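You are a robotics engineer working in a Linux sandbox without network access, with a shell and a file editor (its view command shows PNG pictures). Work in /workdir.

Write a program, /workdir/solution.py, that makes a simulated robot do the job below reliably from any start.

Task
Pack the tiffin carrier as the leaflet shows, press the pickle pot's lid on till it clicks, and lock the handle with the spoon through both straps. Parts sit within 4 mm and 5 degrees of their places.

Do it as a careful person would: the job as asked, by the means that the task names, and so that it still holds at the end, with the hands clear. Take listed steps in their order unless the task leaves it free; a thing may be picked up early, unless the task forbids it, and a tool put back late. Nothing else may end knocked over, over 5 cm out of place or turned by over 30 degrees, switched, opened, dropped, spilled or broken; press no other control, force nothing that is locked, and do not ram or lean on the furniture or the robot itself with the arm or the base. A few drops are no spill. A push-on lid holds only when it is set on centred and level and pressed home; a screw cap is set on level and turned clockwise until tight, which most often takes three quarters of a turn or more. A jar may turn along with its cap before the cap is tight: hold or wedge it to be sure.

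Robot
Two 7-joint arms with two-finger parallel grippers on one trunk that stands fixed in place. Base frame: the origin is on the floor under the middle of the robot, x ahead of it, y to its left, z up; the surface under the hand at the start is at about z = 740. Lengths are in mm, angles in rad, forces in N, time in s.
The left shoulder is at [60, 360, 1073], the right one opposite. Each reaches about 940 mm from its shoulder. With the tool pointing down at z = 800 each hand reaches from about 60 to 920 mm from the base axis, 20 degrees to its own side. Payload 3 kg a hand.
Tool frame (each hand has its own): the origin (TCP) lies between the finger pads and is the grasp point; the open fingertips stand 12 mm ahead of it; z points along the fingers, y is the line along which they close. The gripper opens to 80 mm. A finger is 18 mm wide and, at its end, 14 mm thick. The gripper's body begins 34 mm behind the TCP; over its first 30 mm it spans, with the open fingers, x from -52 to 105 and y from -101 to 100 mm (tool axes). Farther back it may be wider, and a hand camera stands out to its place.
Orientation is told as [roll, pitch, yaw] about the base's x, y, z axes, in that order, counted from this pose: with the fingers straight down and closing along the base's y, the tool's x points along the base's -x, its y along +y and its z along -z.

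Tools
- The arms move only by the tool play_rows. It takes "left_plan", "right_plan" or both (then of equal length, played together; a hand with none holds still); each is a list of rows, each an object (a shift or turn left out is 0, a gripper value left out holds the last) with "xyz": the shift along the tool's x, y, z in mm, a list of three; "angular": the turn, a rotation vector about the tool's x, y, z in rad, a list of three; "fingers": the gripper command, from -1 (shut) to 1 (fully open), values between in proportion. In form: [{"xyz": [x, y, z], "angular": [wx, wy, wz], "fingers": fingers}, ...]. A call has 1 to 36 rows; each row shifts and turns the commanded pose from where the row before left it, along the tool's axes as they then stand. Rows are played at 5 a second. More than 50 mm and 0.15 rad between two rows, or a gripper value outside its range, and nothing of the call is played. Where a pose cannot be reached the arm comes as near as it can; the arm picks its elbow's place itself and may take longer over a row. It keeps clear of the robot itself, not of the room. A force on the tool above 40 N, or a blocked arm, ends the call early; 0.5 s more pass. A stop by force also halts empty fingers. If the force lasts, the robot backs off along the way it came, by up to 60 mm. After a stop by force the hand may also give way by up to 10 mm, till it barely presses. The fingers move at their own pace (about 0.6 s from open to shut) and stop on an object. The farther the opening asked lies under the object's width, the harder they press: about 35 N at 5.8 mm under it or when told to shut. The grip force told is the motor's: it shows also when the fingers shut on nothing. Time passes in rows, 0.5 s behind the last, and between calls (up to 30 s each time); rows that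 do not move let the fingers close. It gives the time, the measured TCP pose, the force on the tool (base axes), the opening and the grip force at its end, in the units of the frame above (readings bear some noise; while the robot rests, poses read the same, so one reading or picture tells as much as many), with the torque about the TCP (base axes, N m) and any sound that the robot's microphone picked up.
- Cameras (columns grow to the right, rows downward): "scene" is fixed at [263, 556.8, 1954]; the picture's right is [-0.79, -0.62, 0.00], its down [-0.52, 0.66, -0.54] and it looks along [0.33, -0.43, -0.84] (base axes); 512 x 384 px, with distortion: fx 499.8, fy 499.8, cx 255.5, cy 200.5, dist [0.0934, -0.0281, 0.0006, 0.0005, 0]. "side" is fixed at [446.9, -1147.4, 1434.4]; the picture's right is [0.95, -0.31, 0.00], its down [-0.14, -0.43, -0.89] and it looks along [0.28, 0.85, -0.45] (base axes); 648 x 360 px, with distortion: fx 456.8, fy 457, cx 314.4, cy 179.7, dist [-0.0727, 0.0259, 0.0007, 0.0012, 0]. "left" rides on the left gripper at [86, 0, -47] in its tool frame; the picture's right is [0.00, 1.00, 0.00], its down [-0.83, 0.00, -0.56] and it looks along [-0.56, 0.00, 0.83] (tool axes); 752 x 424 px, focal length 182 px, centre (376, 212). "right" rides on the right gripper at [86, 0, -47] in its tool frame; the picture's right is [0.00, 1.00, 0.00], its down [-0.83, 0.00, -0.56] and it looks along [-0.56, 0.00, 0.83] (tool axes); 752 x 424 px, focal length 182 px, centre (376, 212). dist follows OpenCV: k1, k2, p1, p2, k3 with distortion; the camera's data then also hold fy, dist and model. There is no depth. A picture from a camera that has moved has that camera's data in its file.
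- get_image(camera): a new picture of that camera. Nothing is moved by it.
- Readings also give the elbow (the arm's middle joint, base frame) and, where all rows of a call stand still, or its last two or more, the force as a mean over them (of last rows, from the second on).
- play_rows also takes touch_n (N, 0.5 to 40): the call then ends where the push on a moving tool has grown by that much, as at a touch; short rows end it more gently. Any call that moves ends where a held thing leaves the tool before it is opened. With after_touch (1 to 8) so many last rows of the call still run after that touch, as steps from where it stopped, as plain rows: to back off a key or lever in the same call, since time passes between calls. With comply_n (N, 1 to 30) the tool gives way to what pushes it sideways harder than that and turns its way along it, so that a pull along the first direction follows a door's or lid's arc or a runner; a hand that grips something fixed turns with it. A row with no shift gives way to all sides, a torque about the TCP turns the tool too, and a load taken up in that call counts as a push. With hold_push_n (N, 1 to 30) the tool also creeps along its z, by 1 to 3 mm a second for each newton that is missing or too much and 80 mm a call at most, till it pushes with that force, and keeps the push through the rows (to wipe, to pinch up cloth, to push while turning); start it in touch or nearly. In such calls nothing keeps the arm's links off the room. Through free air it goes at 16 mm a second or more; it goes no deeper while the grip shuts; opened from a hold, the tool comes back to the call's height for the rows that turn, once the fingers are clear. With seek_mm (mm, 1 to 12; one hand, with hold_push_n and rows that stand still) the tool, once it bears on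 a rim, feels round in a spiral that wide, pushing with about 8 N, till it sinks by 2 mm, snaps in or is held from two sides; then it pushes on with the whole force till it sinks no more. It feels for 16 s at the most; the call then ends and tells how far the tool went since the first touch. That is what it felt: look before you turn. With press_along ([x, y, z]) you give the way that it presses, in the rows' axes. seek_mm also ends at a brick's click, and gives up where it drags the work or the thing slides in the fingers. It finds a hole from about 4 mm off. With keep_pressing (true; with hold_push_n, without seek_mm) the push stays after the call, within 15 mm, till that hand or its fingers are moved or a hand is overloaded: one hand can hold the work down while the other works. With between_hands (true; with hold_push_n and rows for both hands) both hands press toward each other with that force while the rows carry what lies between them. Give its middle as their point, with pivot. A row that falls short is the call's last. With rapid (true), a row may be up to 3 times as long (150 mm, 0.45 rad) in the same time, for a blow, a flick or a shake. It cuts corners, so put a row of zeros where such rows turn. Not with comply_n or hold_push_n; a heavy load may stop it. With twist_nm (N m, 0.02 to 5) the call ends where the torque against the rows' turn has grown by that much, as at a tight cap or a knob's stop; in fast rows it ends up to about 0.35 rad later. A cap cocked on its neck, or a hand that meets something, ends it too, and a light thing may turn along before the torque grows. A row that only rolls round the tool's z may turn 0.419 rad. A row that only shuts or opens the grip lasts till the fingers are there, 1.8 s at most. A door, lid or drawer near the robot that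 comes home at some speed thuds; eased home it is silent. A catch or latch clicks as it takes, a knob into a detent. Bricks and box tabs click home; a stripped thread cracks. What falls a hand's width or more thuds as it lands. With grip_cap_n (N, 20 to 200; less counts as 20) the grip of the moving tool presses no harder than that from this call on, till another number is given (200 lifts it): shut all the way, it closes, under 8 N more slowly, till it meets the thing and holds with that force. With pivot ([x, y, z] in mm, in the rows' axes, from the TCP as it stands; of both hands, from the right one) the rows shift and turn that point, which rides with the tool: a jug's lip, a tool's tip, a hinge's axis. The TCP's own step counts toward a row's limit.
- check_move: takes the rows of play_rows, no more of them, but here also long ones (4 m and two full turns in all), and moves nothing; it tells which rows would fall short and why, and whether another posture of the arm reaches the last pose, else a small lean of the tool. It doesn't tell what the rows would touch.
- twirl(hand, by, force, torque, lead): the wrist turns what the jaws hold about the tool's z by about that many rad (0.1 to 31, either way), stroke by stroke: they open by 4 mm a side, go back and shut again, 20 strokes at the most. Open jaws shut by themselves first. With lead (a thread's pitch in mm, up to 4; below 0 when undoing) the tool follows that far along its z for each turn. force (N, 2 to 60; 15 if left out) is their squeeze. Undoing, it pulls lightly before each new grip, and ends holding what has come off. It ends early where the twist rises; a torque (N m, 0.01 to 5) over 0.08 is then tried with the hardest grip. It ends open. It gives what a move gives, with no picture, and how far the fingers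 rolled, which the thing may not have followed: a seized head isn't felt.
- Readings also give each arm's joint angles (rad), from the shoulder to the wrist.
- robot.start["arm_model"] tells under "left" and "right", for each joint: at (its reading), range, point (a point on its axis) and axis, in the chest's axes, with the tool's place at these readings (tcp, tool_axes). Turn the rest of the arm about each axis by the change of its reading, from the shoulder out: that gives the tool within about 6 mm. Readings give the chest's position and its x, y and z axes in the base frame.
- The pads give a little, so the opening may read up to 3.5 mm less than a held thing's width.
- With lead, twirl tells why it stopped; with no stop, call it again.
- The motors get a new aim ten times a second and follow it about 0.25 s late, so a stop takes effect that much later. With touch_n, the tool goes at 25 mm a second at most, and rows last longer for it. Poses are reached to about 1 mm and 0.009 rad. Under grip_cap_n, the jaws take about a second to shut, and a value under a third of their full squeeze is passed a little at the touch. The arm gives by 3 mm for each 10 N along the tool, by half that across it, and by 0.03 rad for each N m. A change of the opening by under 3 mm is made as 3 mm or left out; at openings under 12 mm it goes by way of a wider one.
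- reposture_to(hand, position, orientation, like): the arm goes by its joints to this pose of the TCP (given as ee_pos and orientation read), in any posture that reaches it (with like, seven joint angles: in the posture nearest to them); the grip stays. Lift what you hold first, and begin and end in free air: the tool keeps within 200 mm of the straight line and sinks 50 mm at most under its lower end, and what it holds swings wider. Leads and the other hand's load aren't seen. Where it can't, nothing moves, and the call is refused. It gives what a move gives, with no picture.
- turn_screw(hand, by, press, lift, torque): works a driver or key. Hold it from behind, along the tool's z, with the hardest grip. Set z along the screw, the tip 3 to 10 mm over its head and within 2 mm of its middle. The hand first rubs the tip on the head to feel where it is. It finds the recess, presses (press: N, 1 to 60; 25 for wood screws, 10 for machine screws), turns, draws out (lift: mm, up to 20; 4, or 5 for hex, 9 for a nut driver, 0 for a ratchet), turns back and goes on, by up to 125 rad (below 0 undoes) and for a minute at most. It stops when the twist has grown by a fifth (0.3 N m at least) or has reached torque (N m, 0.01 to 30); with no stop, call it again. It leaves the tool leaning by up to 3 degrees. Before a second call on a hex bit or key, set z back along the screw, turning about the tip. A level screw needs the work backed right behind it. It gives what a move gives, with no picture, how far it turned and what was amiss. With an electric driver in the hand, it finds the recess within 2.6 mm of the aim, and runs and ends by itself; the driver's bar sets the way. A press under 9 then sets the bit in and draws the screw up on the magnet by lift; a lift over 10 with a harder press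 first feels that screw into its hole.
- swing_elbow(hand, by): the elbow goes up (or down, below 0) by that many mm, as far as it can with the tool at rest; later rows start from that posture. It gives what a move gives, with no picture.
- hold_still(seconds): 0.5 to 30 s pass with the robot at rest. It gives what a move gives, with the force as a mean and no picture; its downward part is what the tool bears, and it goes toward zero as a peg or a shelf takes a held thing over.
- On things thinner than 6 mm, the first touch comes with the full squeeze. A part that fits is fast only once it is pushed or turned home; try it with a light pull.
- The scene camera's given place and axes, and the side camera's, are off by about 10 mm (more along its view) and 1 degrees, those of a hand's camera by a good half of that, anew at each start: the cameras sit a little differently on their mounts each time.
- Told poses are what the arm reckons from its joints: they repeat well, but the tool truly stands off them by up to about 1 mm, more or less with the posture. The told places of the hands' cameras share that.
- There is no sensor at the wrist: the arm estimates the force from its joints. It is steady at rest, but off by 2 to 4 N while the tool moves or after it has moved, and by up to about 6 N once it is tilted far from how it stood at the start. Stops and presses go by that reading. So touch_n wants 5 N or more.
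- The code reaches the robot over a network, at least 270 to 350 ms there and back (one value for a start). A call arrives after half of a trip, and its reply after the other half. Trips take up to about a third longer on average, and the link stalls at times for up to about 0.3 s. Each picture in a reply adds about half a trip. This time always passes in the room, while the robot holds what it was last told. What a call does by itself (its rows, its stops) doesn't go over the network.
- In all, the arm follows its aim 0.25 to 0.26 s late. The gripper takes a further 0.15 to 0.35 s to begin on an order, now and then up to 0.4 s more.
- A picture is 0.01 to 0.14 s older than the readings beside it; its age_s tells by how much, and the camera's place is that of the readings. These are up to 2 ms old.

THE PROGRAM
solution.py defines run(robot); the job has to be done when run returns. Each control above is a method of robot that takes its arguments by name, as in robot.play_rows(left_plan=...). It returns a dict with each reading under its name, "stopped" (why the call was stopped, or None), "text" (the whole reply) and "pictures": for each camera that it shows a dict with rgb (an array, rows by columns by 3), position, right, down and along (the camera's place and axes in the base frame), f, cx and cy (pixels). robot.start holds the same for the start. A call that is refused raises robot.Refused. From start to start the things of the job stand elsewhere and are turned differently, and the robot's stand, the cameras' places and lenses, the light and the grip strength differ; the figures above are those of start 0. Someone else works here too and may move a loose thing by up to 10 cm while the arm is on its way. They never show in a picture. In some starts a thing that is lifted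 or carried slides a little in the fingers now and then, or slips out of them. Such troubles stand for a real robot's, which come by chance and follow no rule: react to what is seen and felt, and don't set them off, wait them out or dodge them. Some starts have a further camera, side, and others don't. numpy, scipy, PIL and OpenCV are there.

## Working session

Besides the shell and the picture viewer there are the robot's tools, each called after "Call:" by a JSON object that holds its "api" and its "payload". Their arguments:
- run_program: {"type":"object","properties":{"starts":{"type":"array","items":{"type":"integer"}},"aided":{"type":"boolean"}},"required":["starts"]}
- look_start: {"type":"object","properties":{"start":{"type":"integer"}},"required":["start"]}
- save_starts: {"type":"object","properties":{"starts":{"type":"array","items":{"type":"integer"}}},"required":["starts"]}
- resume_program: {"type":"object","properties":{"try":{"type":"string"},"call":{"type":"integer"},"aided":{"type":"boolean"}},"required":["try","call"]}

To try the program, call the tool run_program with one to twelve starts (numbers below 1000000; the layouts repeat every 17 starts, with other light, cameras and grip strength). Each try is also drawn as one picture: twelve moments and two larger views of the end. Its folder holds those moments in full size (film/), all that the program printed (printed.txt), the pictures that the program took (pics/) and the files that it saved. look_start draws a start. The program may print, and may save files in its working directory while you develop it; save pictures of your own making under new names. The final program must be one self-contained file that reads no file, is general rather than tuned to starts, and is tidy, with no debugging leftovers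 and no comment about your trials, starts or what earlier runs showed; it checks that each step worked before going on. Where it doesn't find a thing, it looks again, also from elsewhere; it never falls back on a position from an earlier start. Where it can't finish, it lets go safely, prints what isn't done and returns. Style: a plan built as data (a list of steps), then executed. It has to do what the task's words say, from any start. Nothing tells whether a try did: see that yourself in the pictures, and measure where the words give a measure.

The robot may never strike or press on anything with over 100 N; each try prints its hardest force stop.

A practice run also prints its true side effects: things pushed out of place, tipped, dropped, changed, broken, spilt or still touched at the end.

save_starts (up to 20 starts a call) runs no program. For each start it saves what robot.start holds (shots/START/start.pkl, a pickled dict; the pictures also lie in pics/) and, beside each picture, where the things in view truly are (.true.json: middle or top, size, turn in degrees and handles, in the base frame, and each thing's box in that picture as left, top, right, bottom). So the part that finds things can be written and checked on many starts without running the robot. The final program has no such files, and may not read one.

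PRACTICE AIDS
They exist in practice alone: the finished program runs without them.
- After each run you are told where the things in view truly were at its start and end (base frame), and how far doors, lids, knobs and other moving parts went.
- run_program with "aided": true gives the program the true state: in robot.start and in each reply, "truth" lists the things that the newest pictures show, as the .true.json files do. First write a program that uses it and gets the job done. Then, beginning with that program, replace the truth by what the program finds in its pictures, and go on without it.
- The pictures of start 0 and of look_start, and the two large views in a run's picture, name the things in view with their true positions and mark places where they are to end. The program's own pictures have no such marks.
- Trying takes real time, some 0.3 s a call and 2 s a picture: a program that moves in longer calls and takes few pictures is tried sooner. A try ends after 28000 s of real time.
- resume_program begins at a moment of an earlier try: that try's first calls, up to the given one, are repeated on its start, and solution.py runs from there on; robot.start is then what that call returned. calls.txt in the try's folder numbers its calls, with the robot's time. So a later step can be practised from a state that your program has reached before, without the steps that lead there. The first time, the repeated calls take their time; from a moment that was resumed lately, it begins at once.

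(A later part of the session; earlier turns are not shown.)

```bash
cd /workdir; cat src/45_finding.py src/50_planning.py
```

```text
# ---------------------------------------------------------------- finding things

CELL = 2.5


class Chart:
    """The edges in a set of views, drawn from above as they would lie at a given height."""

    def __init__(self, views, low, high):
        self.views = views
        xs, ys = (np.arange(a, b, CELL) for a, b in zip(low, high))
        self.grid = box_corners(xs, ys, (0,)).reshape(len(xs), len(ys), 3)
        self.free = [1 - view.cover().astype(np.float32) for view in views]
        self.slopes = {}

    def slope(self, layer, height):
        """The mean direction, along x and y, in which a layer grows brighter."""
        if (layer, height) not in self.slopes:
            total, weights = np.zeros((2,) + self.grid.shape[:2], np.float32), 0.05
            for view, free in zip(self.views, self.free):
                points = self.grid + height * Z
                uv = view.project(points)
                weight = (view.inside(uv) & (sample(free, uv) > 0.9)).astype(np.float32)
                weight = cv2.erode(weight, np.ones((5, 5))) * (300 / (norm(points - view.eye) + 100)) ** 2
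                flat = cv2.GaussianBlur(sample(view.layer(layer), uv), (0, 0), 0.7)
                slope = np.array(np.gradient(flat))
                total += weight * slope / (np.hypot(*slope) + 6)
                weights = weights + weight
            self.slopes[layer, height] = (total / weights).astype(np.float32)
        return self.slopes[layer, height]

    def likeness(self, outline, place):
        """For each cell, how well the edges agree with an outline at this height and turn."""
        kernels, total = {}, 0.0
        for edges in outline:
            edges = edges.at(place)
            cells = (edges.points[:, :2] / CELL).round().astype(int)
            for cell, height, outward in zip(cells, edges.points[:, 2], edges.outward):
                kernels.setdefault((edges.layer, 4 * round(height / 4)), []).append(
                    (*cell, *(-edges.contrast * edges.weight * outward[:2])))
            total += edges.weight * len(cells)
        score = np.zeros(self.grid.shape[:2], np.float32)
        for key, taps in kernels.items():
            taps = np.array(taps)
            size = int(np.abs(taps[:, :2]).max())
            for axis, slope in enumerate(self.slope(*key)):
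                kernel = np.zeros((2 * size + 1,) * 2, np.float32)
                np.add.at(kernel, tuple(taps[:, :2].astype(int).T + size), taps[:, 2 + axis])
                score += cv2.filter2D(slope, -1, kernel, borderType=cv2.BORDER_CONSTANT)
        return score / total

    def candidates(self, outline, yaws, height, count=5):
        """The likeliest upright poses of a thing whose origin lies at this height."""
        eyes = 150 * heading(np.pi / 4 + np.pi / 2 * np.arange(4)) + 500 * Z
        marks = [edges for eye in eyes for edges in merged(outline(eye)) if edges.contrast]
        scores = np.array([self.likeness(marks, upright(height * Z, yaw)) for yaw in yaws])
        best, found = scores.max(0), []
        for _ in range(count):
            cell = np.unravel_index(best.argmax(), best.shape)
            found.append(upright(self.grid[cell] + height * Z, yaws[scores[(slice(None), *cell)].argmax()]))
            best[norm(self.grid - self.grid[cell]) < 20] = -1
        return found


def nearest_views(views, point, count=5):
    seeing = [view for view in views if view.sees(point)]
    return sorted(seeing, key=lambda view: norm(view.eye - point))[:count]


def ring_colours(views, place, *rings):
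    """The colours along circles of given radius and height, where all of them are in sight."""
    around = heading(np.linspace(0, 2 * np.pi, 36))
    points = carry(place, [radius * around + height * Z for radius, height in rings])
    return np.hstack([sample(view.rgb, view.project(points))[:, view.sees(points).all(0)] for view in views]) + 1.0


def tin_by_colour(views, place):
    """Which tin stands at a place.  The table round it is taken as grey."""
    food, table = ring_colours(views, place, (38, 32), (80, 0))
    balanced = food.sum(0) / np.median(table / table.sum(1, keepdims=True), 0)
    hue = np.degrees(np.angle(balanced @ np.exp(2j * np.pi / 3 * np.arange(3))))
    return min(TINS, key=lambda tin: abs(wrap(tin.hue - hue, 360)))


def pot_lid_by_shade(views, place):
    """Which way up the pot's lid lies.  Its inside is darker than its rim."""
    inside, rim = ring_colours(views, place, (17.5, 11), (22.2, 11)).sum(2)
    return forms(POT_LID)[int(np.median(inside / rim) < 0.85)]


def identify(part, views, place):
    """Of the parts that have this one's outline, the one that the views show."""
    if part in TINS:
        return tin_by_colour(views, place)
    return pot_lid_by_shade(views, place) if part in forms(POT_LID) else part


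def table_play(part):
    """How far a first guess of a part that stands on the table may be off."""
    return 6, 6, 2, 0, 0, 0 if part.turns == ROUND else 0.08


def detect(part, outline, chart, height):
    """The best fit of a part in a chart's views, or None.  The leaflet faces the robot; the rest lies any way."""
    spread = np.pi / 4 if part is LEAFLET else np.pi / part.turns
    yaws = [0.0] if part.turns == ROUND else np.arange(-spread, spread, rad(3))
    guesses = chart.candidates(outline, yaws, height)
    if part is FRAME:   # the chart hardly shows its thin straps
        guesses = [guess for place in guesses for guess in turned_copies(place, 40)[:20]]
    best = None
    for guess in guesses:
        views = nearest_views(chart.views, guess[:3, 3])
        if views:
            fit = fit_pose(outline, views, guess, table_play(part), (3, 2, 1.5))
            if (fit.share > (best.share if best else 0.5) and fit.count > 30 and abs(fit.place[2, 3] - height) < 8
                    and identify(part, views, fit.place) is part):
                best = fit
    return best


def confirms(view, outline, place):
    """Whether a view shows this outline at this pose."""
    return fit_pose(outline, [view], place, (1, 1, 1, 0, 0, 0), (2, 1.5)).share > 0.45


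def held_pose(part, view, before):
    """The fit of a held part in the tool's frame.  It may have slid along the pads or turned between them."""
    def fit(guess, *reaches):
        play = (1.5, 1.5, 1.5, 0.03, 0.03, 0 if part.turns == ROUND else 0.03)
        return fit_pose(part.outline, [view.from_tool()], guess, play, (*reaches, 6, 3, 1.5, 1.5))

    still = fit(before)
    if still.share > 0.8:
        return still
    slides = [fit(pose(shift, rotation(rad(turn) * Y)) @ before, 20, 12)
              for turn in (-24, -16, -8, 0, 8, 16, 24) for shift in (0 * Z, 6 * Z, 6 * X, -6 * X)]
    best = max(slides, key=lambda slide: slide.count)
    return best if best.count > 1.2 * still.count + 5 and best.share > still.share + 0.1 else still


def displacement(part, one, other):
    """By how much a part's farthest point lies apart in two poses."""
    points = np.vstack(part.body())
    return norm(carry(one, points) - carry(other, points)).max()


# ---------------------------------------------------------------- room for the hands

def balls(radius, xs, ys, zs):
    centres = box_corners(xs, ys, zs)
    return np.column_stack([centres, np.full(len(centres), radius)])


HAND = np.vstack([balls(12, (-10, 10), np.linspace(-91, 91, 11), (-46, -70)),
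                  balls(16, (-12, 12), np.linspace(-87, 87, 8), (-94,)),
                  balls(10, (-46,), (-8, 8), (-51, -68)),
                  balls(20, (92,), (0,), (-60,)), balls(9, (66,), (0,), (-72,)), balls(9, (46,), (0,), (-81,)),
                  balls(48, (0,), (0,), (-150, -200)), balls(25, (0,), (-68, 68), (-132,))])
# The forearm's balls: how far they lie back from the wrist, how far toward the other arm, and their radius.
FOREARM = np.array([(0, 0, 68), (0, 78, 60), (70, 85, 48), (140, 65, 50), (160, 0, 50), (240, 0, 60)])
NOTHING = np.zeros((0, 4))
MEETING, APART = (600, 0, 1070), 170.0


def finger_balls(*openings):
    return np.vstack([balls(7, (-3, 3), (-opening / 2 - y, opening / 2 + y), (z,))
                      for opening in openings for y, z in ((7.3, 3.5), (11, -8), (19, -22))])


def placed(shape, tools):
    """Centres and radii of balls given in the tool's frame, for an array of tool poses."""
    centres = np.einsum("nij,kj->nki", tools[:, :3, :3], shape[:, :3]) + tools[:, None, :3, 3]
    return centres, shape[:, 3]


def arm_balls(arm, tools, more=NOTHING):
    """Balls that cover hand, wrist and forearm, and more that ride with the tool."""
    centres, radii = placed(np.vstack([HAND, more]), tools)
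    wrist = arm.wrist(tools)
    back = unit(unit(arm.shoulder - wrist) + 0.25 * Z)
    inward = arm.side * unit(np.cross(back, tools[:, :3, 2]))
    forearm = wrist[:, None] + FOREARM[:, :2] @ np.stack([back, inward], 1)
    return np.concatenate([centres, forearm], 1), np.r_[radii, FOREARM[:, 2]]


def clearance(centres, radii, solids, table=-np.inf, ample=60.0):
    """For each pose, the least distance of its balls from the solids and the table."""
    least = np.minimum((centres[..., 2] - radii - table).min(1), ample)
    middles = centres.mean(0)
    spread = norm(centres - middles).max(0) + radii
    for solid in solids:
        near = (solid.distance(middles) - spread < ample) & (centres[..., 2].min(0) - radii < solid.summit + ample)
        if near.any():
            least = np.minimum(least, (solid.distance(centres[:, near]) - radii[near]).min(1))
    return least


def shortfall(margin, least, ample):
    """No cost with an ample margin, more the smaller it is, and no way under the least."""
    return np.where(margin < least, np.inf, 8 * (np.maximum(ample - margin, 0) / (ample - least)) ** 2)


def within_reach(arm, tool, spare=8.0):
    """The pose, drawn toward the shoulder as far as it must be."""
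    for _ in range(2):
        lack = max(spare - arm.spare_reach(tool), 0)
        tool = shifted(tool, lack * unit((arm.shoulder - arm.wrist(tool)) * (1, 1, 0)))
    return tool


def raised(place, height):
    return shifted(place, max(height - place[2, 3], 0) * Z)


def stance_cost(arm, tools, openings, around, under, table, rise=0.0):
    """How awkward each of these tool poses is.

    The fingers may touch the solids under the hand, but not those around it.
    The arm must also reach the pose that lies rise higher.
    """
    higher = tools.copy()
    higher[:, 2, 3] += rise
    turn, turn_left = arm.wrist_turn(tools)
    cost = (shortfall(np.minimum(arm.spare_reach(tools), arm.spare_reach(higher)), 8, 45)
            + shortfall(turn_left, 0.3, 0.7) + 0.1 * turn ** 2)
    cost[tools[:, 2, 3] < table + FINGERTIP] = np.inf
    able = np.isfinite(cost)
    if able.any():
        room = np.minimum(clearance(*arm_balls(arm, tools[able]), around + under, table, 22),
                          clearance(*placed(finger_balls(*openings), tools[able]), around, ample=22))
        cost[able] += shortfall(room, 4, 22)
    return cost


def meeting(fallen, grip, giver, taker):
    """How a fallen part passes from one hand to the other: the cost, both tool poses and the new hold."""
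    part, grip = forms(fallen)[0], inverse(fallen.lying) @ grip
    places = np.vstack([turned_copies(upright(MEETING, rad(taker.side * yaw)) @ pose(axes=rotation(np.pi / 2 * Y)), 36)
                        for yaw in (90, 60, 120)])

    def strain(arm, tools):
        turn, turn_left = arm.wrist_turn(tools)
        axis, far = tools[:, :3, 2], tools @ pose(-APART * Z)
        in_line = np.sum(axis * unit(arm.wrist(tools) - arm.shoulder - 300 * Z), 1)
        upright_far = np.array([pointing_down(tool) for tool in far])
        reach = np.min([arm.spare_reach(poses) for poses in (tools, far, upright_far)], 0)
        return (shortfall(turn_left, 1, 2) + 0.1 * turn ** 2 + shortfall(reach, 30, 120)
                + shortfall(-in_line, -0.7, -0.2) + 8 * (1 + axis[:, 2]) ** 2)

    def hand(part, tool):
        centres, radii = placed(np.vstack([HAND, finger_balls(part.gape, part.width)]), tool[None])
        return centres[0], radii

    (others, other_radii), giving, options = hand(fallen, grip), strain(giver, places @ grip), []
    for hold in part.holds:
        for taken in turned_copies(np.eye(4), part.turns) @ hold.grip:
            centres, radii = hand(part, taken)
            room = (norm(centres[:, None] - others) - radii[:, None] - other_radii).min()
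            if room > 4:
                cost = hold.cost + shortfall(room, 4, 30) + giving + strain(taker, places @ taken)
                options.append((cost.min(), places[cost.argmin()] @ grip, places[cost.argmin()] @ taken, hold))
    return min(options, key=lambda option: option[0], default=(np.inf, None, None, None))


def look_pose(point, distance, yaw, elevation):
    """The tool pose whose camera looks at a point along yaw, from that far and that high."""
    tool = tool_pose((0, 0, 0), yaw, np.pi / 2 - CAMERA_DIP - elevation)
    camera = tool @ NOMINAL_MOUNT
    return shifted(tool, point - distance * camera[:3, 2] - camera[:3, 3])


# ---------------------------------------------------------------- choosing arms, holds and places

RELAY_COST, FAILURE_COST = 10.0, 5.0


@dataclass
class Transfer:
    """How an arm takes a part from one pose to another."""
    part: Part
    arm: Arm
    hold: Hold
    grip: np.ndarray            # the tool's pose in the part's frame, as last measured
    source: np.ndarray
    target: np.ndarray
    cost: float


@dataclass
class Layout:
    """Where things are: the loose parts, those in the frame, and what only stands in the way."""
    table: float
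    places: dict = field(default_factory=dict)
    packed: tuple = ()
    fixtures: list = field(default_factory=list)
    worktop: np.ndarray = None
    failed: list = field(default_factory=list)      # arms and holds that have not worked

    def moved(self, part, place):
        others = {other: at for other, at in self.places.items() if other not in forms(part)}
        return replace(self, places={**others, part: place})

    def form_of(self, part):
        """The form in which a part lies, or None if it has not been seen yet."""
        return next((form for form in forms(part) if form in self.places), None)

    def packing(self, part):
        return replace(self, packed=self.packed + (part,))

    def unpacking(self, part):
        return replace(self, packed=tuple(other for other in self.packed if other is not part))

    def seat(self, part):
        return self.places[FRAME] @ part.seat

    def place(self, part):
        return self.seat(part) if part in self.packed else self.places[part]

    def solids_of(self, parts):
        return [solid.at(self.place(part)) for part in parts for solid in part.solids]

    def solids(self, *but):
        return self.fixtures + self.solids_of(part for part in self.places if part not in but)

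    def in_frame(self, part, place):
        return part is not FRAME and norm((place - self.places[FRAME])[:2, 3]) < 20

    def stance(self, arm, part, grip, place):
        """Of a part's poses that look alike, the one in which the arm holds it best, and the cost."""
        places, below, rise, cost = turned_copies(place, part.turns), [], 30, 0
        if self.in_frame(part, place):
            below = [other for other in self.packed if other.turns == ROUND and other is not part]
            rise = max(self.table + STRAP_TOP + 12 - place[2, 3], rise)
            if part is SPOON:
                places = turned_copies(self.places[FRAME], 2) @ part.seat
                cost = stance_cost(arm, places @ pose(SPOON_TRAVEL * X) @ grip, [part.gape], self.solids(part), [],
                                   self.table)
        under = self.solids_of(below) + [solid.at(place) for solid in part.solids]
        cost += stance_cost(arm, places @ grip, (part.gape, part.width), self.solids(part, *below), under,
                            self.table, rise)
        return places[cost.argmin()], cost.min()

    def hold_cost(self, arm, hold):
        return hold.cost + FAILURE_COST * self.failed.count((arm, hold))

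    def pick_up(self, arms, fallen):
        """The best way to take a fallen part up so as to hand it over, or None."""
        best = None
        for hold, (arm, other) in itertools.product(fallen.holds, (arms, arms[::-1])):
            source, cost = self.stance(arm, fallen, hold.grip, self.places[fallen])
            cost += self.hold_cost(arm, hold) + meeting(fallen, hold.grip, arm, other)[0]
            if cost < (best.cost if best else np.inf):
                best = Transfer(fallen, arm, hold, hold.grip, source, source, cost)
        return best

    def transfer(self, arms, part, target):
        """The best way to bring a part straight to a target, or None."""
        best = None
        for hold, arm in itertools.product(sorted(part.holds, key=lambda hold: hold.cost), arms):
            limit, cost = best.cost if best else np.inf, self.hold_cost(arm, hold)
            if cost < limit:
                end, more = self.stance(arm, part, hold.grip, target)
                cost += more
            if cost < limit:
                source, more = self.stance(arm, part, hold.grip, self.places[part])
                if cost + more < limit:
                    best = Transfer(part, arm, hold, hold.grip, source, end, cost + more)
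        return best

    def pull(self, arms, tin):
        """The best way to hook a tin by its rim and slide it along the table, or None."""
        starts, others, best = turned_copies(self.places[tin], ROUND), self.solids(tin), None
        ends = starts @ pose(70 * Y)
        room = clearance(ends[:, None, :3, 3], np.array([TIN_RADIUS]), others)
        for hold, arm in itertools.product(HOOKS, arms):
            cost = shortfall(room, 5, 30) + sum(stance_cost(arm, places @ hold.grip, [80], others, [], self.table)
                                                for places in (starts, ends))
            if cost.min() < (best.cost if best else np.inf):
                best = Transfer(tin, arm, hold, hold.grip, starts[cost.argmin()], ends[cost.argmin()], cost.min())
        return best

    def free_spots(self, part, margin, step):
        """Points of the worktop where the part would stand that far from everything else, and how far."""
        radius = max(norm(solid.underside()[:, :2]).max() for solid in part.solids)
        (x0, y0), (x1, y1) = self.worktop.min(0), self.worktop.max(0)
        spots = box_corners(np.arange(x0, x1, step), np.arange(y0, y1, step), (self.table,))
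        spots = spots[[cv2.pointPolygonTest(self.worktop, (x, y), True) > radius for x, y, _ in spots]]
        room = clearance(spots[:, None], np.array([radius]), self.solids(part))
        return spots[room > margin], room[room > margin]

    def relay(self, arms, part):
        """A transfer to a free spot from which the part can then be packed, or None."""
        spots, room = self.free_spots(part, 20, 30)
        here, frame = self.places[part][:3, 3], self.places[FRAME][:3, 3]
        packer = min(arms, key=lambda arm: norm(arm.shoulder - frame))
        taker = min(arms, key=lambda arm: norm(arm.shoulder - here))
        promise = (sum(np.maximum(norm((spots - arm.shoulder)[:, :2]) - 700, 0) for arm in (packer, taker))
                   + np.maximum(60 - room, 0) + np.maximum(220 - norm(spots - frame), 0) + 0.1 * norm(spots - here))
        best = None
        for spot in spots[np.argsort(promise)[:6]]:
            for yaw in (0,) if part.turns == ROUND else (0, np.pi / 2):
                place = upright(spot, yaw)
                first = self.transfer(arms, part, place)
                second = first and self.moved(part, place).transfer(arms, part, self.seat(part))
                if second and (best is None or first.cost + second.cost + RELAY_COST < best.cost):
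                    best = replace(first, cost=first.cost + second.cost + RELAY_COST)
        return best

    def next_transfer(self, arms, part):
        """The next move toward packing a part: to its seat, or to a spot from which that is easier."""
        direct = self.transfer(arms, part, self.seat(part))
        if part is SPOON or (direct and direct.cost < RELAY_COST + 2):
            return direct
        return min(filter(None, (direct, self.relay(arms, part))), key=lambda move: move.cost, default=None)

    def watch_poses(self, arm, frame, along, holder, holder_tools):
        """Tool poses, low to high, from which an arm sees the spoon's way while the other one holds it."""
        point = carry(frame, (along, 0, SLOT_LOW))
        yaw = yaw_of(frame) + np.pi / 2 * np.sign(np.dot(frame[:3, 1], point - arm.shoulder))
        others, other_radii = arm_balls(holder, holder_tools, finger_balls(SPOON.gape))
        solids = self.solids(SPOON) + [column(20, SLOT_HIGH, (140, 0), (130, 0, 0)).at(frame)]
        poses = []
        for elevation in rad(np.array([10, 27, 45])):
            options = list(itertools.product((165, 200, 240, 290), rad(np.arange(-45, 46, 15))))
            tools = np.array([look_pose(point, distance, yaw + turn, elevation) for distance, turn in options])
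            cost = (stance_cost(arm, tools, [80], solids, [], self.table)
                    + [((distance - 150) / 40) ** 2 + 8 * turn ** 2 for distance, turn in options])
            centres, radii = arm_balls(arm, tools, finger_balls(80))
            for best in np.argsort(cost)[:np.isfinite(cost).sum()]:
                apart = norm(centres[best][None, :, None] - others[:, None]) - radii[:, None] - other_radii
                if apart.min() > 35:
                    poses.append(tools[best])
                    break
        return poses

    def locking_cost(self, arms):
        move = self.transfer(arms, SPOON, self.seat(SPOON))
        if not move:
            return 1000
        watcher = arms[move.arm is arms[0]]
        tools = np.array([move.target @ pose(back * X) @ move.grip for back in (0, SPOON_TRAVEL)])
        poses = self.watch_poses(watcher, move.target @ inverse(SPOON.seat), STRAP_AT, move.arm, tools)
        return 2 * move.cost + (500, 300, 15, 0)[len(poses)]

    def packing_cost(self, arms, limit=np.inf):
        """How awkward it is to pack what is left, with the frame where it stands."""
        layout, total = self, 0.0
        for part in CONTENTS[:-1]:
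            if part not in self.packed and total < limit:
                direct = layout.transfer(arms, part, layout.seat(part))
                if direct and direct.cost < RELAY_COST + 4:
                    total += direct.cost
                else:
                    total += min(direct.cost if direct else np.inf, RELAY_COST + 4 + layout.awkwardness(arms, part))
                layout = layout.packing(part)
        return total + layout.locking_cost(arms) if total < limit else total

    def awkwardness(self, arms, part):
        """The cost of taking a part up and of packing it, each in its own best way."""
        return sum(min(300, *(hold.cost + self.stance(arm, part, hold.grip, place)[1]
                              for hold in part.holds for arm in arms))
                   for place in (self.places[part], self.seat(part)))

    def frame_move(self, arms):
        """The transfer that brings the frame to where packing is easiest, or None if it may stay."""
        spots, room = self.free_spots(FRAME, 14, 10)
        bowl, across = carry(self.places[SPOON], BOWL_AT * X), self.places[SPOON][:3, 1]
        beside_bowl = spots - bowl - np.clip((spots - bowl) @ across, -90, 90)[:, None] * across
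        far = np.sort([norm((spots - arm.shoulder)[:, :2]) for arm in arms], 0)
        promise = (np.maximum(far[0] - 720, 0) + 0.5 * np.clip(far[1] - 740, 0, 120) + np.maximum(45 - room, 0)
                   + 3 * np.maximum(112 - norm(beside_bowl[:, :2]), 0)
                   + 0.05 * norm(spots - self.places[FRAME][:3, 3]))
        best, limit = None, self.packing_cost(arms) - RELAY_COST / 2
        for _ in range(min(14, len(spots))):
            spot = spots[promise.argmin()]
            promise = promise + 1000 * (norm(spots - spot) < 28)
            for yaw in rad(np.array([90, 70, 110])):
                move = self.transfer(arms, FRAME, upright(spot, yaw))
                if move:
                    cost = move.cost + self.moved(FRAME, move.target).packing_cost(arms, limit - move.cost)
                    if cost < limit:
                        best, limit = move, cost
        return best
```

```bash
cd /workdir; cat src/55_ways.py; sed -n 1,330p src/60_packer.py
```

```text
# ---------------------------------------------------------------- ways through the room

def load_balls(part, held):
    """The underside of a part that has this pose in the tool's frame."""
    points = carry(held, np.vstack([solid.underside() for solid in part.solids]))
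    return np.column_stack([points, np.zeros(len(points))])


def lift_needed(centres, radii, solids, table, margins):
    """For each pose, how far it must rise for its balls to keep its margin."""
    reach = radii + margins[:, None]
    lift = (table + reach - centres[..., 2]).max(1)
    for solid in solids:
        beside, above = solid.offsets(centres)
        need = np.sqrt(np.maximum(reach ** 2 - np.maximum(beside, 0) ** 2, 0)) - above
        lift = np.maximum(lift, np.where(beside < reach, need, 0).max(1))
    return np.maximum(lift, 0)


def travelled(tools):
    """The level length of a way up to each of its poses; a turn counts as well."""
    steps = norm(np.diff(tools[:, :2, 3], axis=0)) + [70 * gap(a, b)[1] for a, b in zip(tools, tools[1:])]
    return np.r_[0, np.cumsum(steps)]


def over_things(arm, tools, shape, solids, table, slope):
    """A way's poses, each as low as the things below it and the steepest slope allow."""
    ends = tools[[0, -1], 2, 3]
    along = travelled(tools)
    margins = np.clip(5 + 0.3 * np.minimum(along, along[-1] - along), 5, 18)
    apart = np.abs(along[:, None] - along)
    tools = tools.copy()
    tools[:, 2, 3] = ends.min()
    for _ in range(3):
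        heights = tools[:, 2, 3] + lift_needed(*arm_balls(arm, tools, shape), solids, table, margins)
        heights = np.maximum(heights, np.maximum(ends[0] - slope * apart[0], ends[1] - slope * apart[-1]))
        if np.abs(heights - tools[:, 2, 3]).max() < 3:
            break
        tools[:, 2, 3] = (heights - slope * np.maximum(apart - 12, 0)).max(1)
        tools = np.array([within_reach(arm, tool, 1.3 * margin) for tool, margin in zip(tools, margins)])
    return tools


def paced(tools, pace):
    """Poses along a finely drawn way, one for each row."""
    steps = np.array([gap(a, b) for a, b in zip(tools, tools[1:])]) / (pace.shift, pace.turn)
    rows = np.r_[0, np.cumsum(np.maximum(steps.max(1), 1e-6))]
    marks = np.interp(easing(rows[-1]) * rows[-1], rows, np.arange(len(tools)))
    index = np.minimum(marks.astype(int), len(tools) - 2)
    return [between(tools[k], tools[k + 1], mark - k) for k, mark in zip(index, marks)]


def way(arm, target, layout, but=(), load=NOTHING):
    """Poses that lead to a target.  A load goes low, and round other things rather than over them."""
    start, fine = arm.aim, Pace(10, 0.08)
    shape = np.vstack([finger_balls(arm.opening), load])
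    routes = [[start] + arm.leg(start, target, fine)]
    if len(load):
        sideways = np.cross(Z, unit((target - start)[:3, 3] * (1, 1, 0)))
        share = np.linspace(0, 1, len(routes[0]))
        for bulge in (-150, -100, -50, 50, 100, 150):
            offsets = bulge * np.minimum(1, 3.5 * np.minimum(share, 1 - share))[:, None] * sideways
            routes.append([shifted(tool, offset) for tool, offset in zip(routes[0], offsets)])
    best, least = None, np.inf
    for route in routes:
        tools = over_things(arm, np.array(route), shape, layout.solids(*but), layout.table, 2.5 if len(load) else 0.8)
        cost = np.sum(np.diff(travelled(tools)) * (1 + (tools[1:, 2, 3] - tools[:, 2, 3].min()) / 20))
        if route is not routes[0]:
            middles = carry(tools[len(tools) // 2], load[:, :3]).mean(0)
            if cv2.pointPolygonTest(layout.worktop, tuple(middles[:2]), True) < 30:
                continue
        if cost < least:
            best, least = tools, cost
    pace = STEADY if len(load) else BRISK
    poses = arm.leg(start, best[0], pace) if gap(start, best[0])[0] > 1 else []
    poses += paced(best, pace)
    return poses + arm.leg(best[-1], target, pace) if gap(best[-1], target)[0] > 0.1 else poses


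# ---------------------------------------------------------------- the work

TABLE = 740.0
WORK_AREA = (450, -750), (1150, 750)
OVERHEAD = 250.0
# x, y, z, yaw and lean of the left tool for the first views; the right one mirrors them.
SURVEY = [(600, 200, 1080, 0, 0), (700, 250, 1020, -60, 0), (650, 100, 1030, 0, -20),
          (640, 230, 1020, 60, 0), (560, 300, 1020, 0, 20), (690, 200, 1030, -90, -20)]
ATTEMPTS = 10


def seated(part, seat, place):
    off = inverse(seat) @ place
    turned = part.turns != ROUND and abs(yaw_of(off)) > rad(5)
    return norm(off[:2, 3]) < 3.5 and abs(off[2, 3]) < 3.5 and tilt_of(off) < rad(3.5) and not turned


class Packer:
    """The robot at work: what it knows of the table, what it holds and what it can do."""

    def __init__(self, robot):
        self.arms = [Arm(robot, "left"), Arm(robot, "right")]
        self.layout = Layout(TABLE)
        self.load = None        # the transfer under way
        self.astray = []        # parts that are not where the layout has them

    # Moving.

    def go(self, arm, target):
        """Move an arm through the room."""
        if self.load:
            part, held = self.load.part, inverse(self.load.grip)
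            poses = way(arm, target, self.layout, [part], load_balls(part, held) if arm is self.load.arm else NOTHING)
        else:
            poses = way(arm, target, self.layout)
        self.expect_free(arm.play(poses))

    @staticmethod
    def expect_free(stopped):
        if stopped:
            raise Trouble(f"a move ended early ({stopped})")

    def park(self, arm):
        if gap(arm.aim, arm.home)[0] > 20:
            self.go(arm, arm.home)
            if arm.wound:
                arm.unwind()

    def other(self, arm):
        return self.arms[arm is self.arms[0]]

    def rise(self, arm, height, spare=6.0):
        """Up, till the TCP is this high over the table, and back only as far as the arm's reach demands."""
        target = within_reach(arm, raised(arm.aim, self.layout.table + height), spare)
        self.expect_free(arm.move(target, pace=STEADY))

    # Finding things.

    def calibrate(self, arm):
        """Views of the table, from which the arm also learns how its camera sits."""
        self.park(self.other(arm))
        views = []
        for shift in (0, 50):
            for x, y, z, yaw, lean in SURVEY:
                self.go(arm, tool_pose((x - shift, arm.side * (y + shift), z), arm.side * rad(yaw), rad(lean)))
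                views.append(arm.look())
            mount = calibrate_mount(views)
            if mount is not None:
                arm.mount = mount
                return views
        raise Trouble(f"the views of the {arm.name} camera disagree")

    def views_of(self, x, y):
        """Views of a point of the table from three sides."""
        point = np.array([x, y, self.layout.table])
        arm = min(self.arms, key=lambda arm: norm(arm.shoulder - point))
        self.park(self.other(arm))
        arm.play([arm.aim], 80)
        away, views = point - arm.shoulder, []
        for turn, elevation in ((0, 70), (-50, 55), (50, 55)):
            tool = look_pose(point, 330, np.arctan2(away[1], away[0]) + rad(turn), rad(elevation))
            self.go(arm, within_reach(arm, raised(tool, self.layout.table + OVERHEAD), 20))
            views.append(arm.look())
        return views

    def outline(self, part):
        return carrier_outline(self.layout.packed) if part is FRAME else part.outline

    def spot(self, part, chart, fallen=False):
        """Whether the chart shows the part, upright or perhaps fallen over.  If so, its place is noted."""
        ways = [(form, self.layout.table + height) for form in forms(part) for height in form.heights]
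        found = []
        for form, height in ways if fallen else ways[:1]:
            fit = detect(form, self.outline(form), chart, height)
            if fit:
                found.append((fit.share, form, upright((*fit.place[:2, 3], height), yaw_of(fit.place))))
        if found:
            self.layout = self.layout.moved(*max(found, key=lambda find: find[0])[1:])
        return bool(found)

    def search(self, part):
        """Look for a part round where it was last, then from other places all over the table."""
        if self.layout.form_of(part):
            last = self.layout.places[self.layout.form_of(part)][:2, 3]
            views = self.views_of(*last)
            if self.spot(part, Chart(views, last - 230, last + 230), True) or self.spot_in_frame(part, views):
                return
        for x in (720, 860):
            views = [view for y in (450, 150, -150, -450) for view in self.views_of(x, y)]
            if self.spot(part, Chart(views, *WORK_AREA), True):
                return
        raise Trouble(f"the {part.name} is not to be seen")

    def spot_in_frame(self, part, views):
        """Whether the views show the part at its seat, or nearly.  If so, that is noted."""
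        if part is FRAME:
            return False
        seat = self.layout.seat(part)
        fit = self.locate(part, views, seat)
        if fit.share < 0.62:
            return False
        self.layout = self.layout.packing(part) if seated(part, seat, fit.place) else self.layout.moved(part, fit.place)
        return True

    def locate(self, part, views, guess):
        """The fit of a part that may lie askew, leaving out what the straps hide."""
        if self.layout.in_frame(part, guess):
            straps = [carry(self.layout.places[FRAME], cloud) for cloud in FRAME.body()[1:]]
            views = [view.past([carry(inverse(view.tool), strap) for strap in straps]) for view in views]
        return fit_pose(part.outline, views, guess, (3, 3, 4, 0.08, 0.08, 0 if part.turns == ROUND else 0.08))

    def lost(self, part, why):
        if forms(part)[0] not in self.astray:
            self.astray.append(forms(part)[0])
        return Trouble(f"the {part.name} {why}")

    # Taking and carrying.

    def close_in(self, move, opening):
        """Bring the open fingers round a part, looking again at each height.  Returns where the part is."""
        arm, part, place, views = move.arm, move.part, move.source, []
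        play = (6, 6, 2, *[0.04 * self.layout.in_frame(part, place)] * 2, 0 if part.turns == ROUND else 0.08)
        self.park(self.other(arm))
        if arm.wound:
            self.park(arm)
        arm.play([arm.aim], opening)
        for height in (110, 45, 0):
            tool = shifted(place @ move.grip, height * Z)
            if not views:
                self.go(arm, within_reach(arm, tool))
            elif arm.move(tool, pace=STEADY if height else SLOW, **{} if height else {"touch_n": 8}):
                if gap(arm.tool, tool)[0] > 4:
                    self.layout.failed.append((arm, move.hold))
                    raise self.lost(part, "could not be reached")
            views.append(arm.look())
            fit = fit_pose(part.outline, views, place, play)
            if displacement(part, fit.place, place) > 12 or not confirms(views[-1], part.outline, fit.place):
                raise self.lost(part, "is not where it was")
            place = pose((*fit.place[:2, 3], place[2, 3]), fit.place[:3, :3])
            if part in forms(POT_LID) and pot_lid_by_shade(views, place) is not part:
                self.layout = self.layout.moved(pot_lid_by_shade(views, place), place)
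                raise Trouble("the pot lid lies the other way up")
        self.layout = self.layout.moved(part, place)
        return place

    def draw_near(self, part):
        """Slide a tin that no hand can grip to where one can."""
        move = self.layout.pull(self.arms, part) if part in TINS else None
        if not move:
            raise Trouble(f"no arm can bring the {part.name} to its place")
        end = self.close_in(move, 80) @ inverse(move.source) @ move.target
        move.arm.move(end @ pose(5 * Y) @ move.grip, pace=Pace(3, 0.01), touch_n=12)
        move.arm.move(shifted(move.arm.aim, -5 * end[:3, 1]), pace=SLOW)
        self.layout = self.layout.moved(part, end)
        self.rise(move.arm, 120)
        self.search(part)

    def take(self, move):
        """Grip a part and lift it a little."""
        arm, part = move.arm, move.part
        place = self.close_in(move, part.gape)
        arm.set_opening(0)
        self.load = replace(move, source=place)
        self.expect_held()
        self.expect_free(arm.move(shifted(arm.aim, 14 * Z), pace=SLOW))
        self.measure_grip()
        if displacement(part, inverse(self.load.grip), inverse(move.grip)) > 6:
            raise Trouble(f"the {part.name} has slid in the fingers")

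    def expect_held(self):
        if not self.load.arm.grips(self.load.part.width):
            raise Trouble(f"the {self.load.part.name} is not in the fingers")

    def measure_grip(self, noise=0.0):
        """Look how the load lies in the fingers.

        Returns the view and whether the load has moved by more than the noise; only then is its grip changed.
        """
        load = self.load
        self.expect_held()
        view, held, slid = load.arm.look(), inverse(load.grip), False
        if load.part is not SPOON:
            fit = held_pose(load.part, view, held)
            if fit.share < 0.3:
                raise Trouble(f"the {load.part.name} hangs askew in the fingers")
            slid = displacement(load.part, fit.place, held) > noise
            if slid:
                held, load.grip = fit.place, inverse(fit.place)
        return view.past([carry(held, cloud) for cloud in load.part.body()]), slid

    def bring(self, place, pace=SLOW):
        """Move the load straight to a pose.  Returns whether it met something on the way."""
        stopped = self.load.arm.move(place @ self.load.grip, pace=pace, touch_n=6.5)
        self.expect_held()
        return bool(stopped)

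    def let_go(self, target):
        """Lower the load till it stands, open the fingers and withdraw them.  Returns where it is seen to be."""
        arm, part = self.load.arm, self.load.part
        self.bring(shifted(target, -7 * Z), CREEP)
        down, self.load = arm.aim, None
        self.layout = self.layout.moved(part, target)
        for attempt in range(3):
            if attempt:     # it may cling to a finger
                arm.move(down, pace=SLOW, touch_n=6.5)
                arm.set_opening(0)
            arm.set_opening(part.gape)
            self.expect_free(arm.move(shifted(down, 14 * Z), pace=SLOW))
            views = [arm.look()]
            fit = self.locate(part, views, target)
            if fit.share > 0.4 and fit.place[2, 3] < target[2, 3] + 8:
                break
        height = down[2, 3] - self.layout.table
        for rise in (40, max(75, OVERHEAD - height) if self.layout.in_frame(part, target) else 75):
            self.rise(arm, height + rise)
            views.append(arm.look())
        fit = self.locate(part, views, target)
        if fit.share < 0.45:
            raise self.lost(part, "is not where it was set down")
        return fit.place

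    def set_on_table(self, target):
        arm, part = self.load.arm, self.load.part
        self.go(arm, shifted(target, 14 * Z) @ self.load.grip)
        with contextlib.suppress(Trouble):
            self.measure_grip()
        self.bring(shifted(target, 7 * Z))
        place = self.let_go(target)
        self.layout = self.layout.moved(part, upright((*place[:2, 3], target[2, 3]), yaw_of(place)))

    # Turning a fallen part over.

    def hand_over(self):
        """Pass the load through the air to the other hand, which takes it the right way up."""
        giver, part = self.load.arm, forms(self.load.part)[0]
        taker = self.other(giver)
        cost, giving, taking, hold = meeting(self.load.part, self.load.grip, giver, taker)
        if not np.isfinite(cost):
            raise Trouble(f"the {taker.name} hand cannot get at the {part.name}")
        tools = {giver: giving, taker: taking}
        taker.play([taker.aim], part.gape)
        for arm, tool in tools.items():
            self.go(arm, pointing_down(drawn_back(tool, APART)))
        try:
            for arm, tool in tools.items():
                self.expect_free(arm.move(drawn_back(tool, APART), drawn_back(tool, 30), pace=STEADY))
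                self.expect_free(arm.move(tool, pace=SLOW, touch_n=10))
            taker.set_opening(0)
            if not taker.grips(part.width):
                raise Trouble(f"the {taker.name} hand has missed the {part.name}")
            self.layout = self.layout.moved(part, self.load.source)
            self.load = replace(self.load, part=part, arm=taker, hold=hold, grip=hold.grip, source=None)
        finally:
            self.part_hands(tools)

    def part_hands(self, tools):
        """Open the empty hand, draw both hands back from the poses in which they meet and point them down."""
        arms = [self.other(self.load.arm), self.load.arm]
        arms[0].set_opening(max(arms[0].opening + 14, 26))
        for distance, arm in itertools.product((50, APART), arms):
            way_out = distance - gap(arm.aim, tools[arm])[0]
            if way_out > 5:
                self.expect_free(arm.move(drawn_back(arm.aim, way_out), pace=STEADY))
        for arm in arms:
            self.expect_free(arm.move(pointing_down(arm.aim), pace=STEADY))
        self.park(arms[0])

    def stand_up(self, part):
        """See to it that a part stands upright."""
        form = self.layout.form_of(part)
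        if form is not part:
            move = self.layout.pick_up(self.arms, form)
            if not move:
                raise Trouble(f"no arm can get at the fallen {part.name}")
            self.take(move)
            self.hand_over()
            self.measure_grip()
            self.put_back()

    # Setting parts in.

    def gauge(self, views, target):
        """The load's seat as these views show it, from the frame or from the part that takes it."""
        layout, part = self.layout, self.load.part
        base = {POT: SALAD, POT_LID: POT}.get(part, FRAME)
        guess = shifted(layout.place(base), (target - layout.seat(part))[:3, 3])
        fit = fit_pose(self.outline(base), views, guess, (4, 4, 2, 0, 0, 0.04 * (base is FRAME)))
        if fit.share < 0.4 or norm((fit.place - guess)[:3, 3]) > 10:
            raise self.lost(FRAME, "is not where it was")
        seen = upright((*fit.place[:2, 3], guess[2, 3]), yaw_of(fit.place))
        if base is FRAME:
            self.layout = layout.moved(FRAME, seen)
        return seen @ inverse(guess) @ target

    def line_up(self, target, clear):
        """Look into the frame from beside and from above, and hold the load over its seat.  Returns the seat."""
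        arm = self.load.arm
        over = shifted(target, (clear + 6) * Z) @ self.load.grip
        off_axis = inverse(self.load.grip)[1, 3]
        side = np.sign(off_axis if abs(off_axis) > 20 else np.dot(over[:3, 1], (arm.aim - over)[:3, 3]) or 1)
        self.go(arm, within_reach(arm, over @ pose(70 * side * Y)))
        views = [self.measure_grip()[0]]
        for height in (clear + 6, clear):
            target = self.gauge(views, target)
            self.expect_free(arm.move(shifted(target, height * Z) @ self.load.grip, pace=STEADY))
            views.append(self.measure_grip(2.5)[0])
        return self.gauge(views, target)

    def lower(self, target, clear):
        """Let the load down between the straps, stage by stage.  Returns whether it has at most brushed them."""
```

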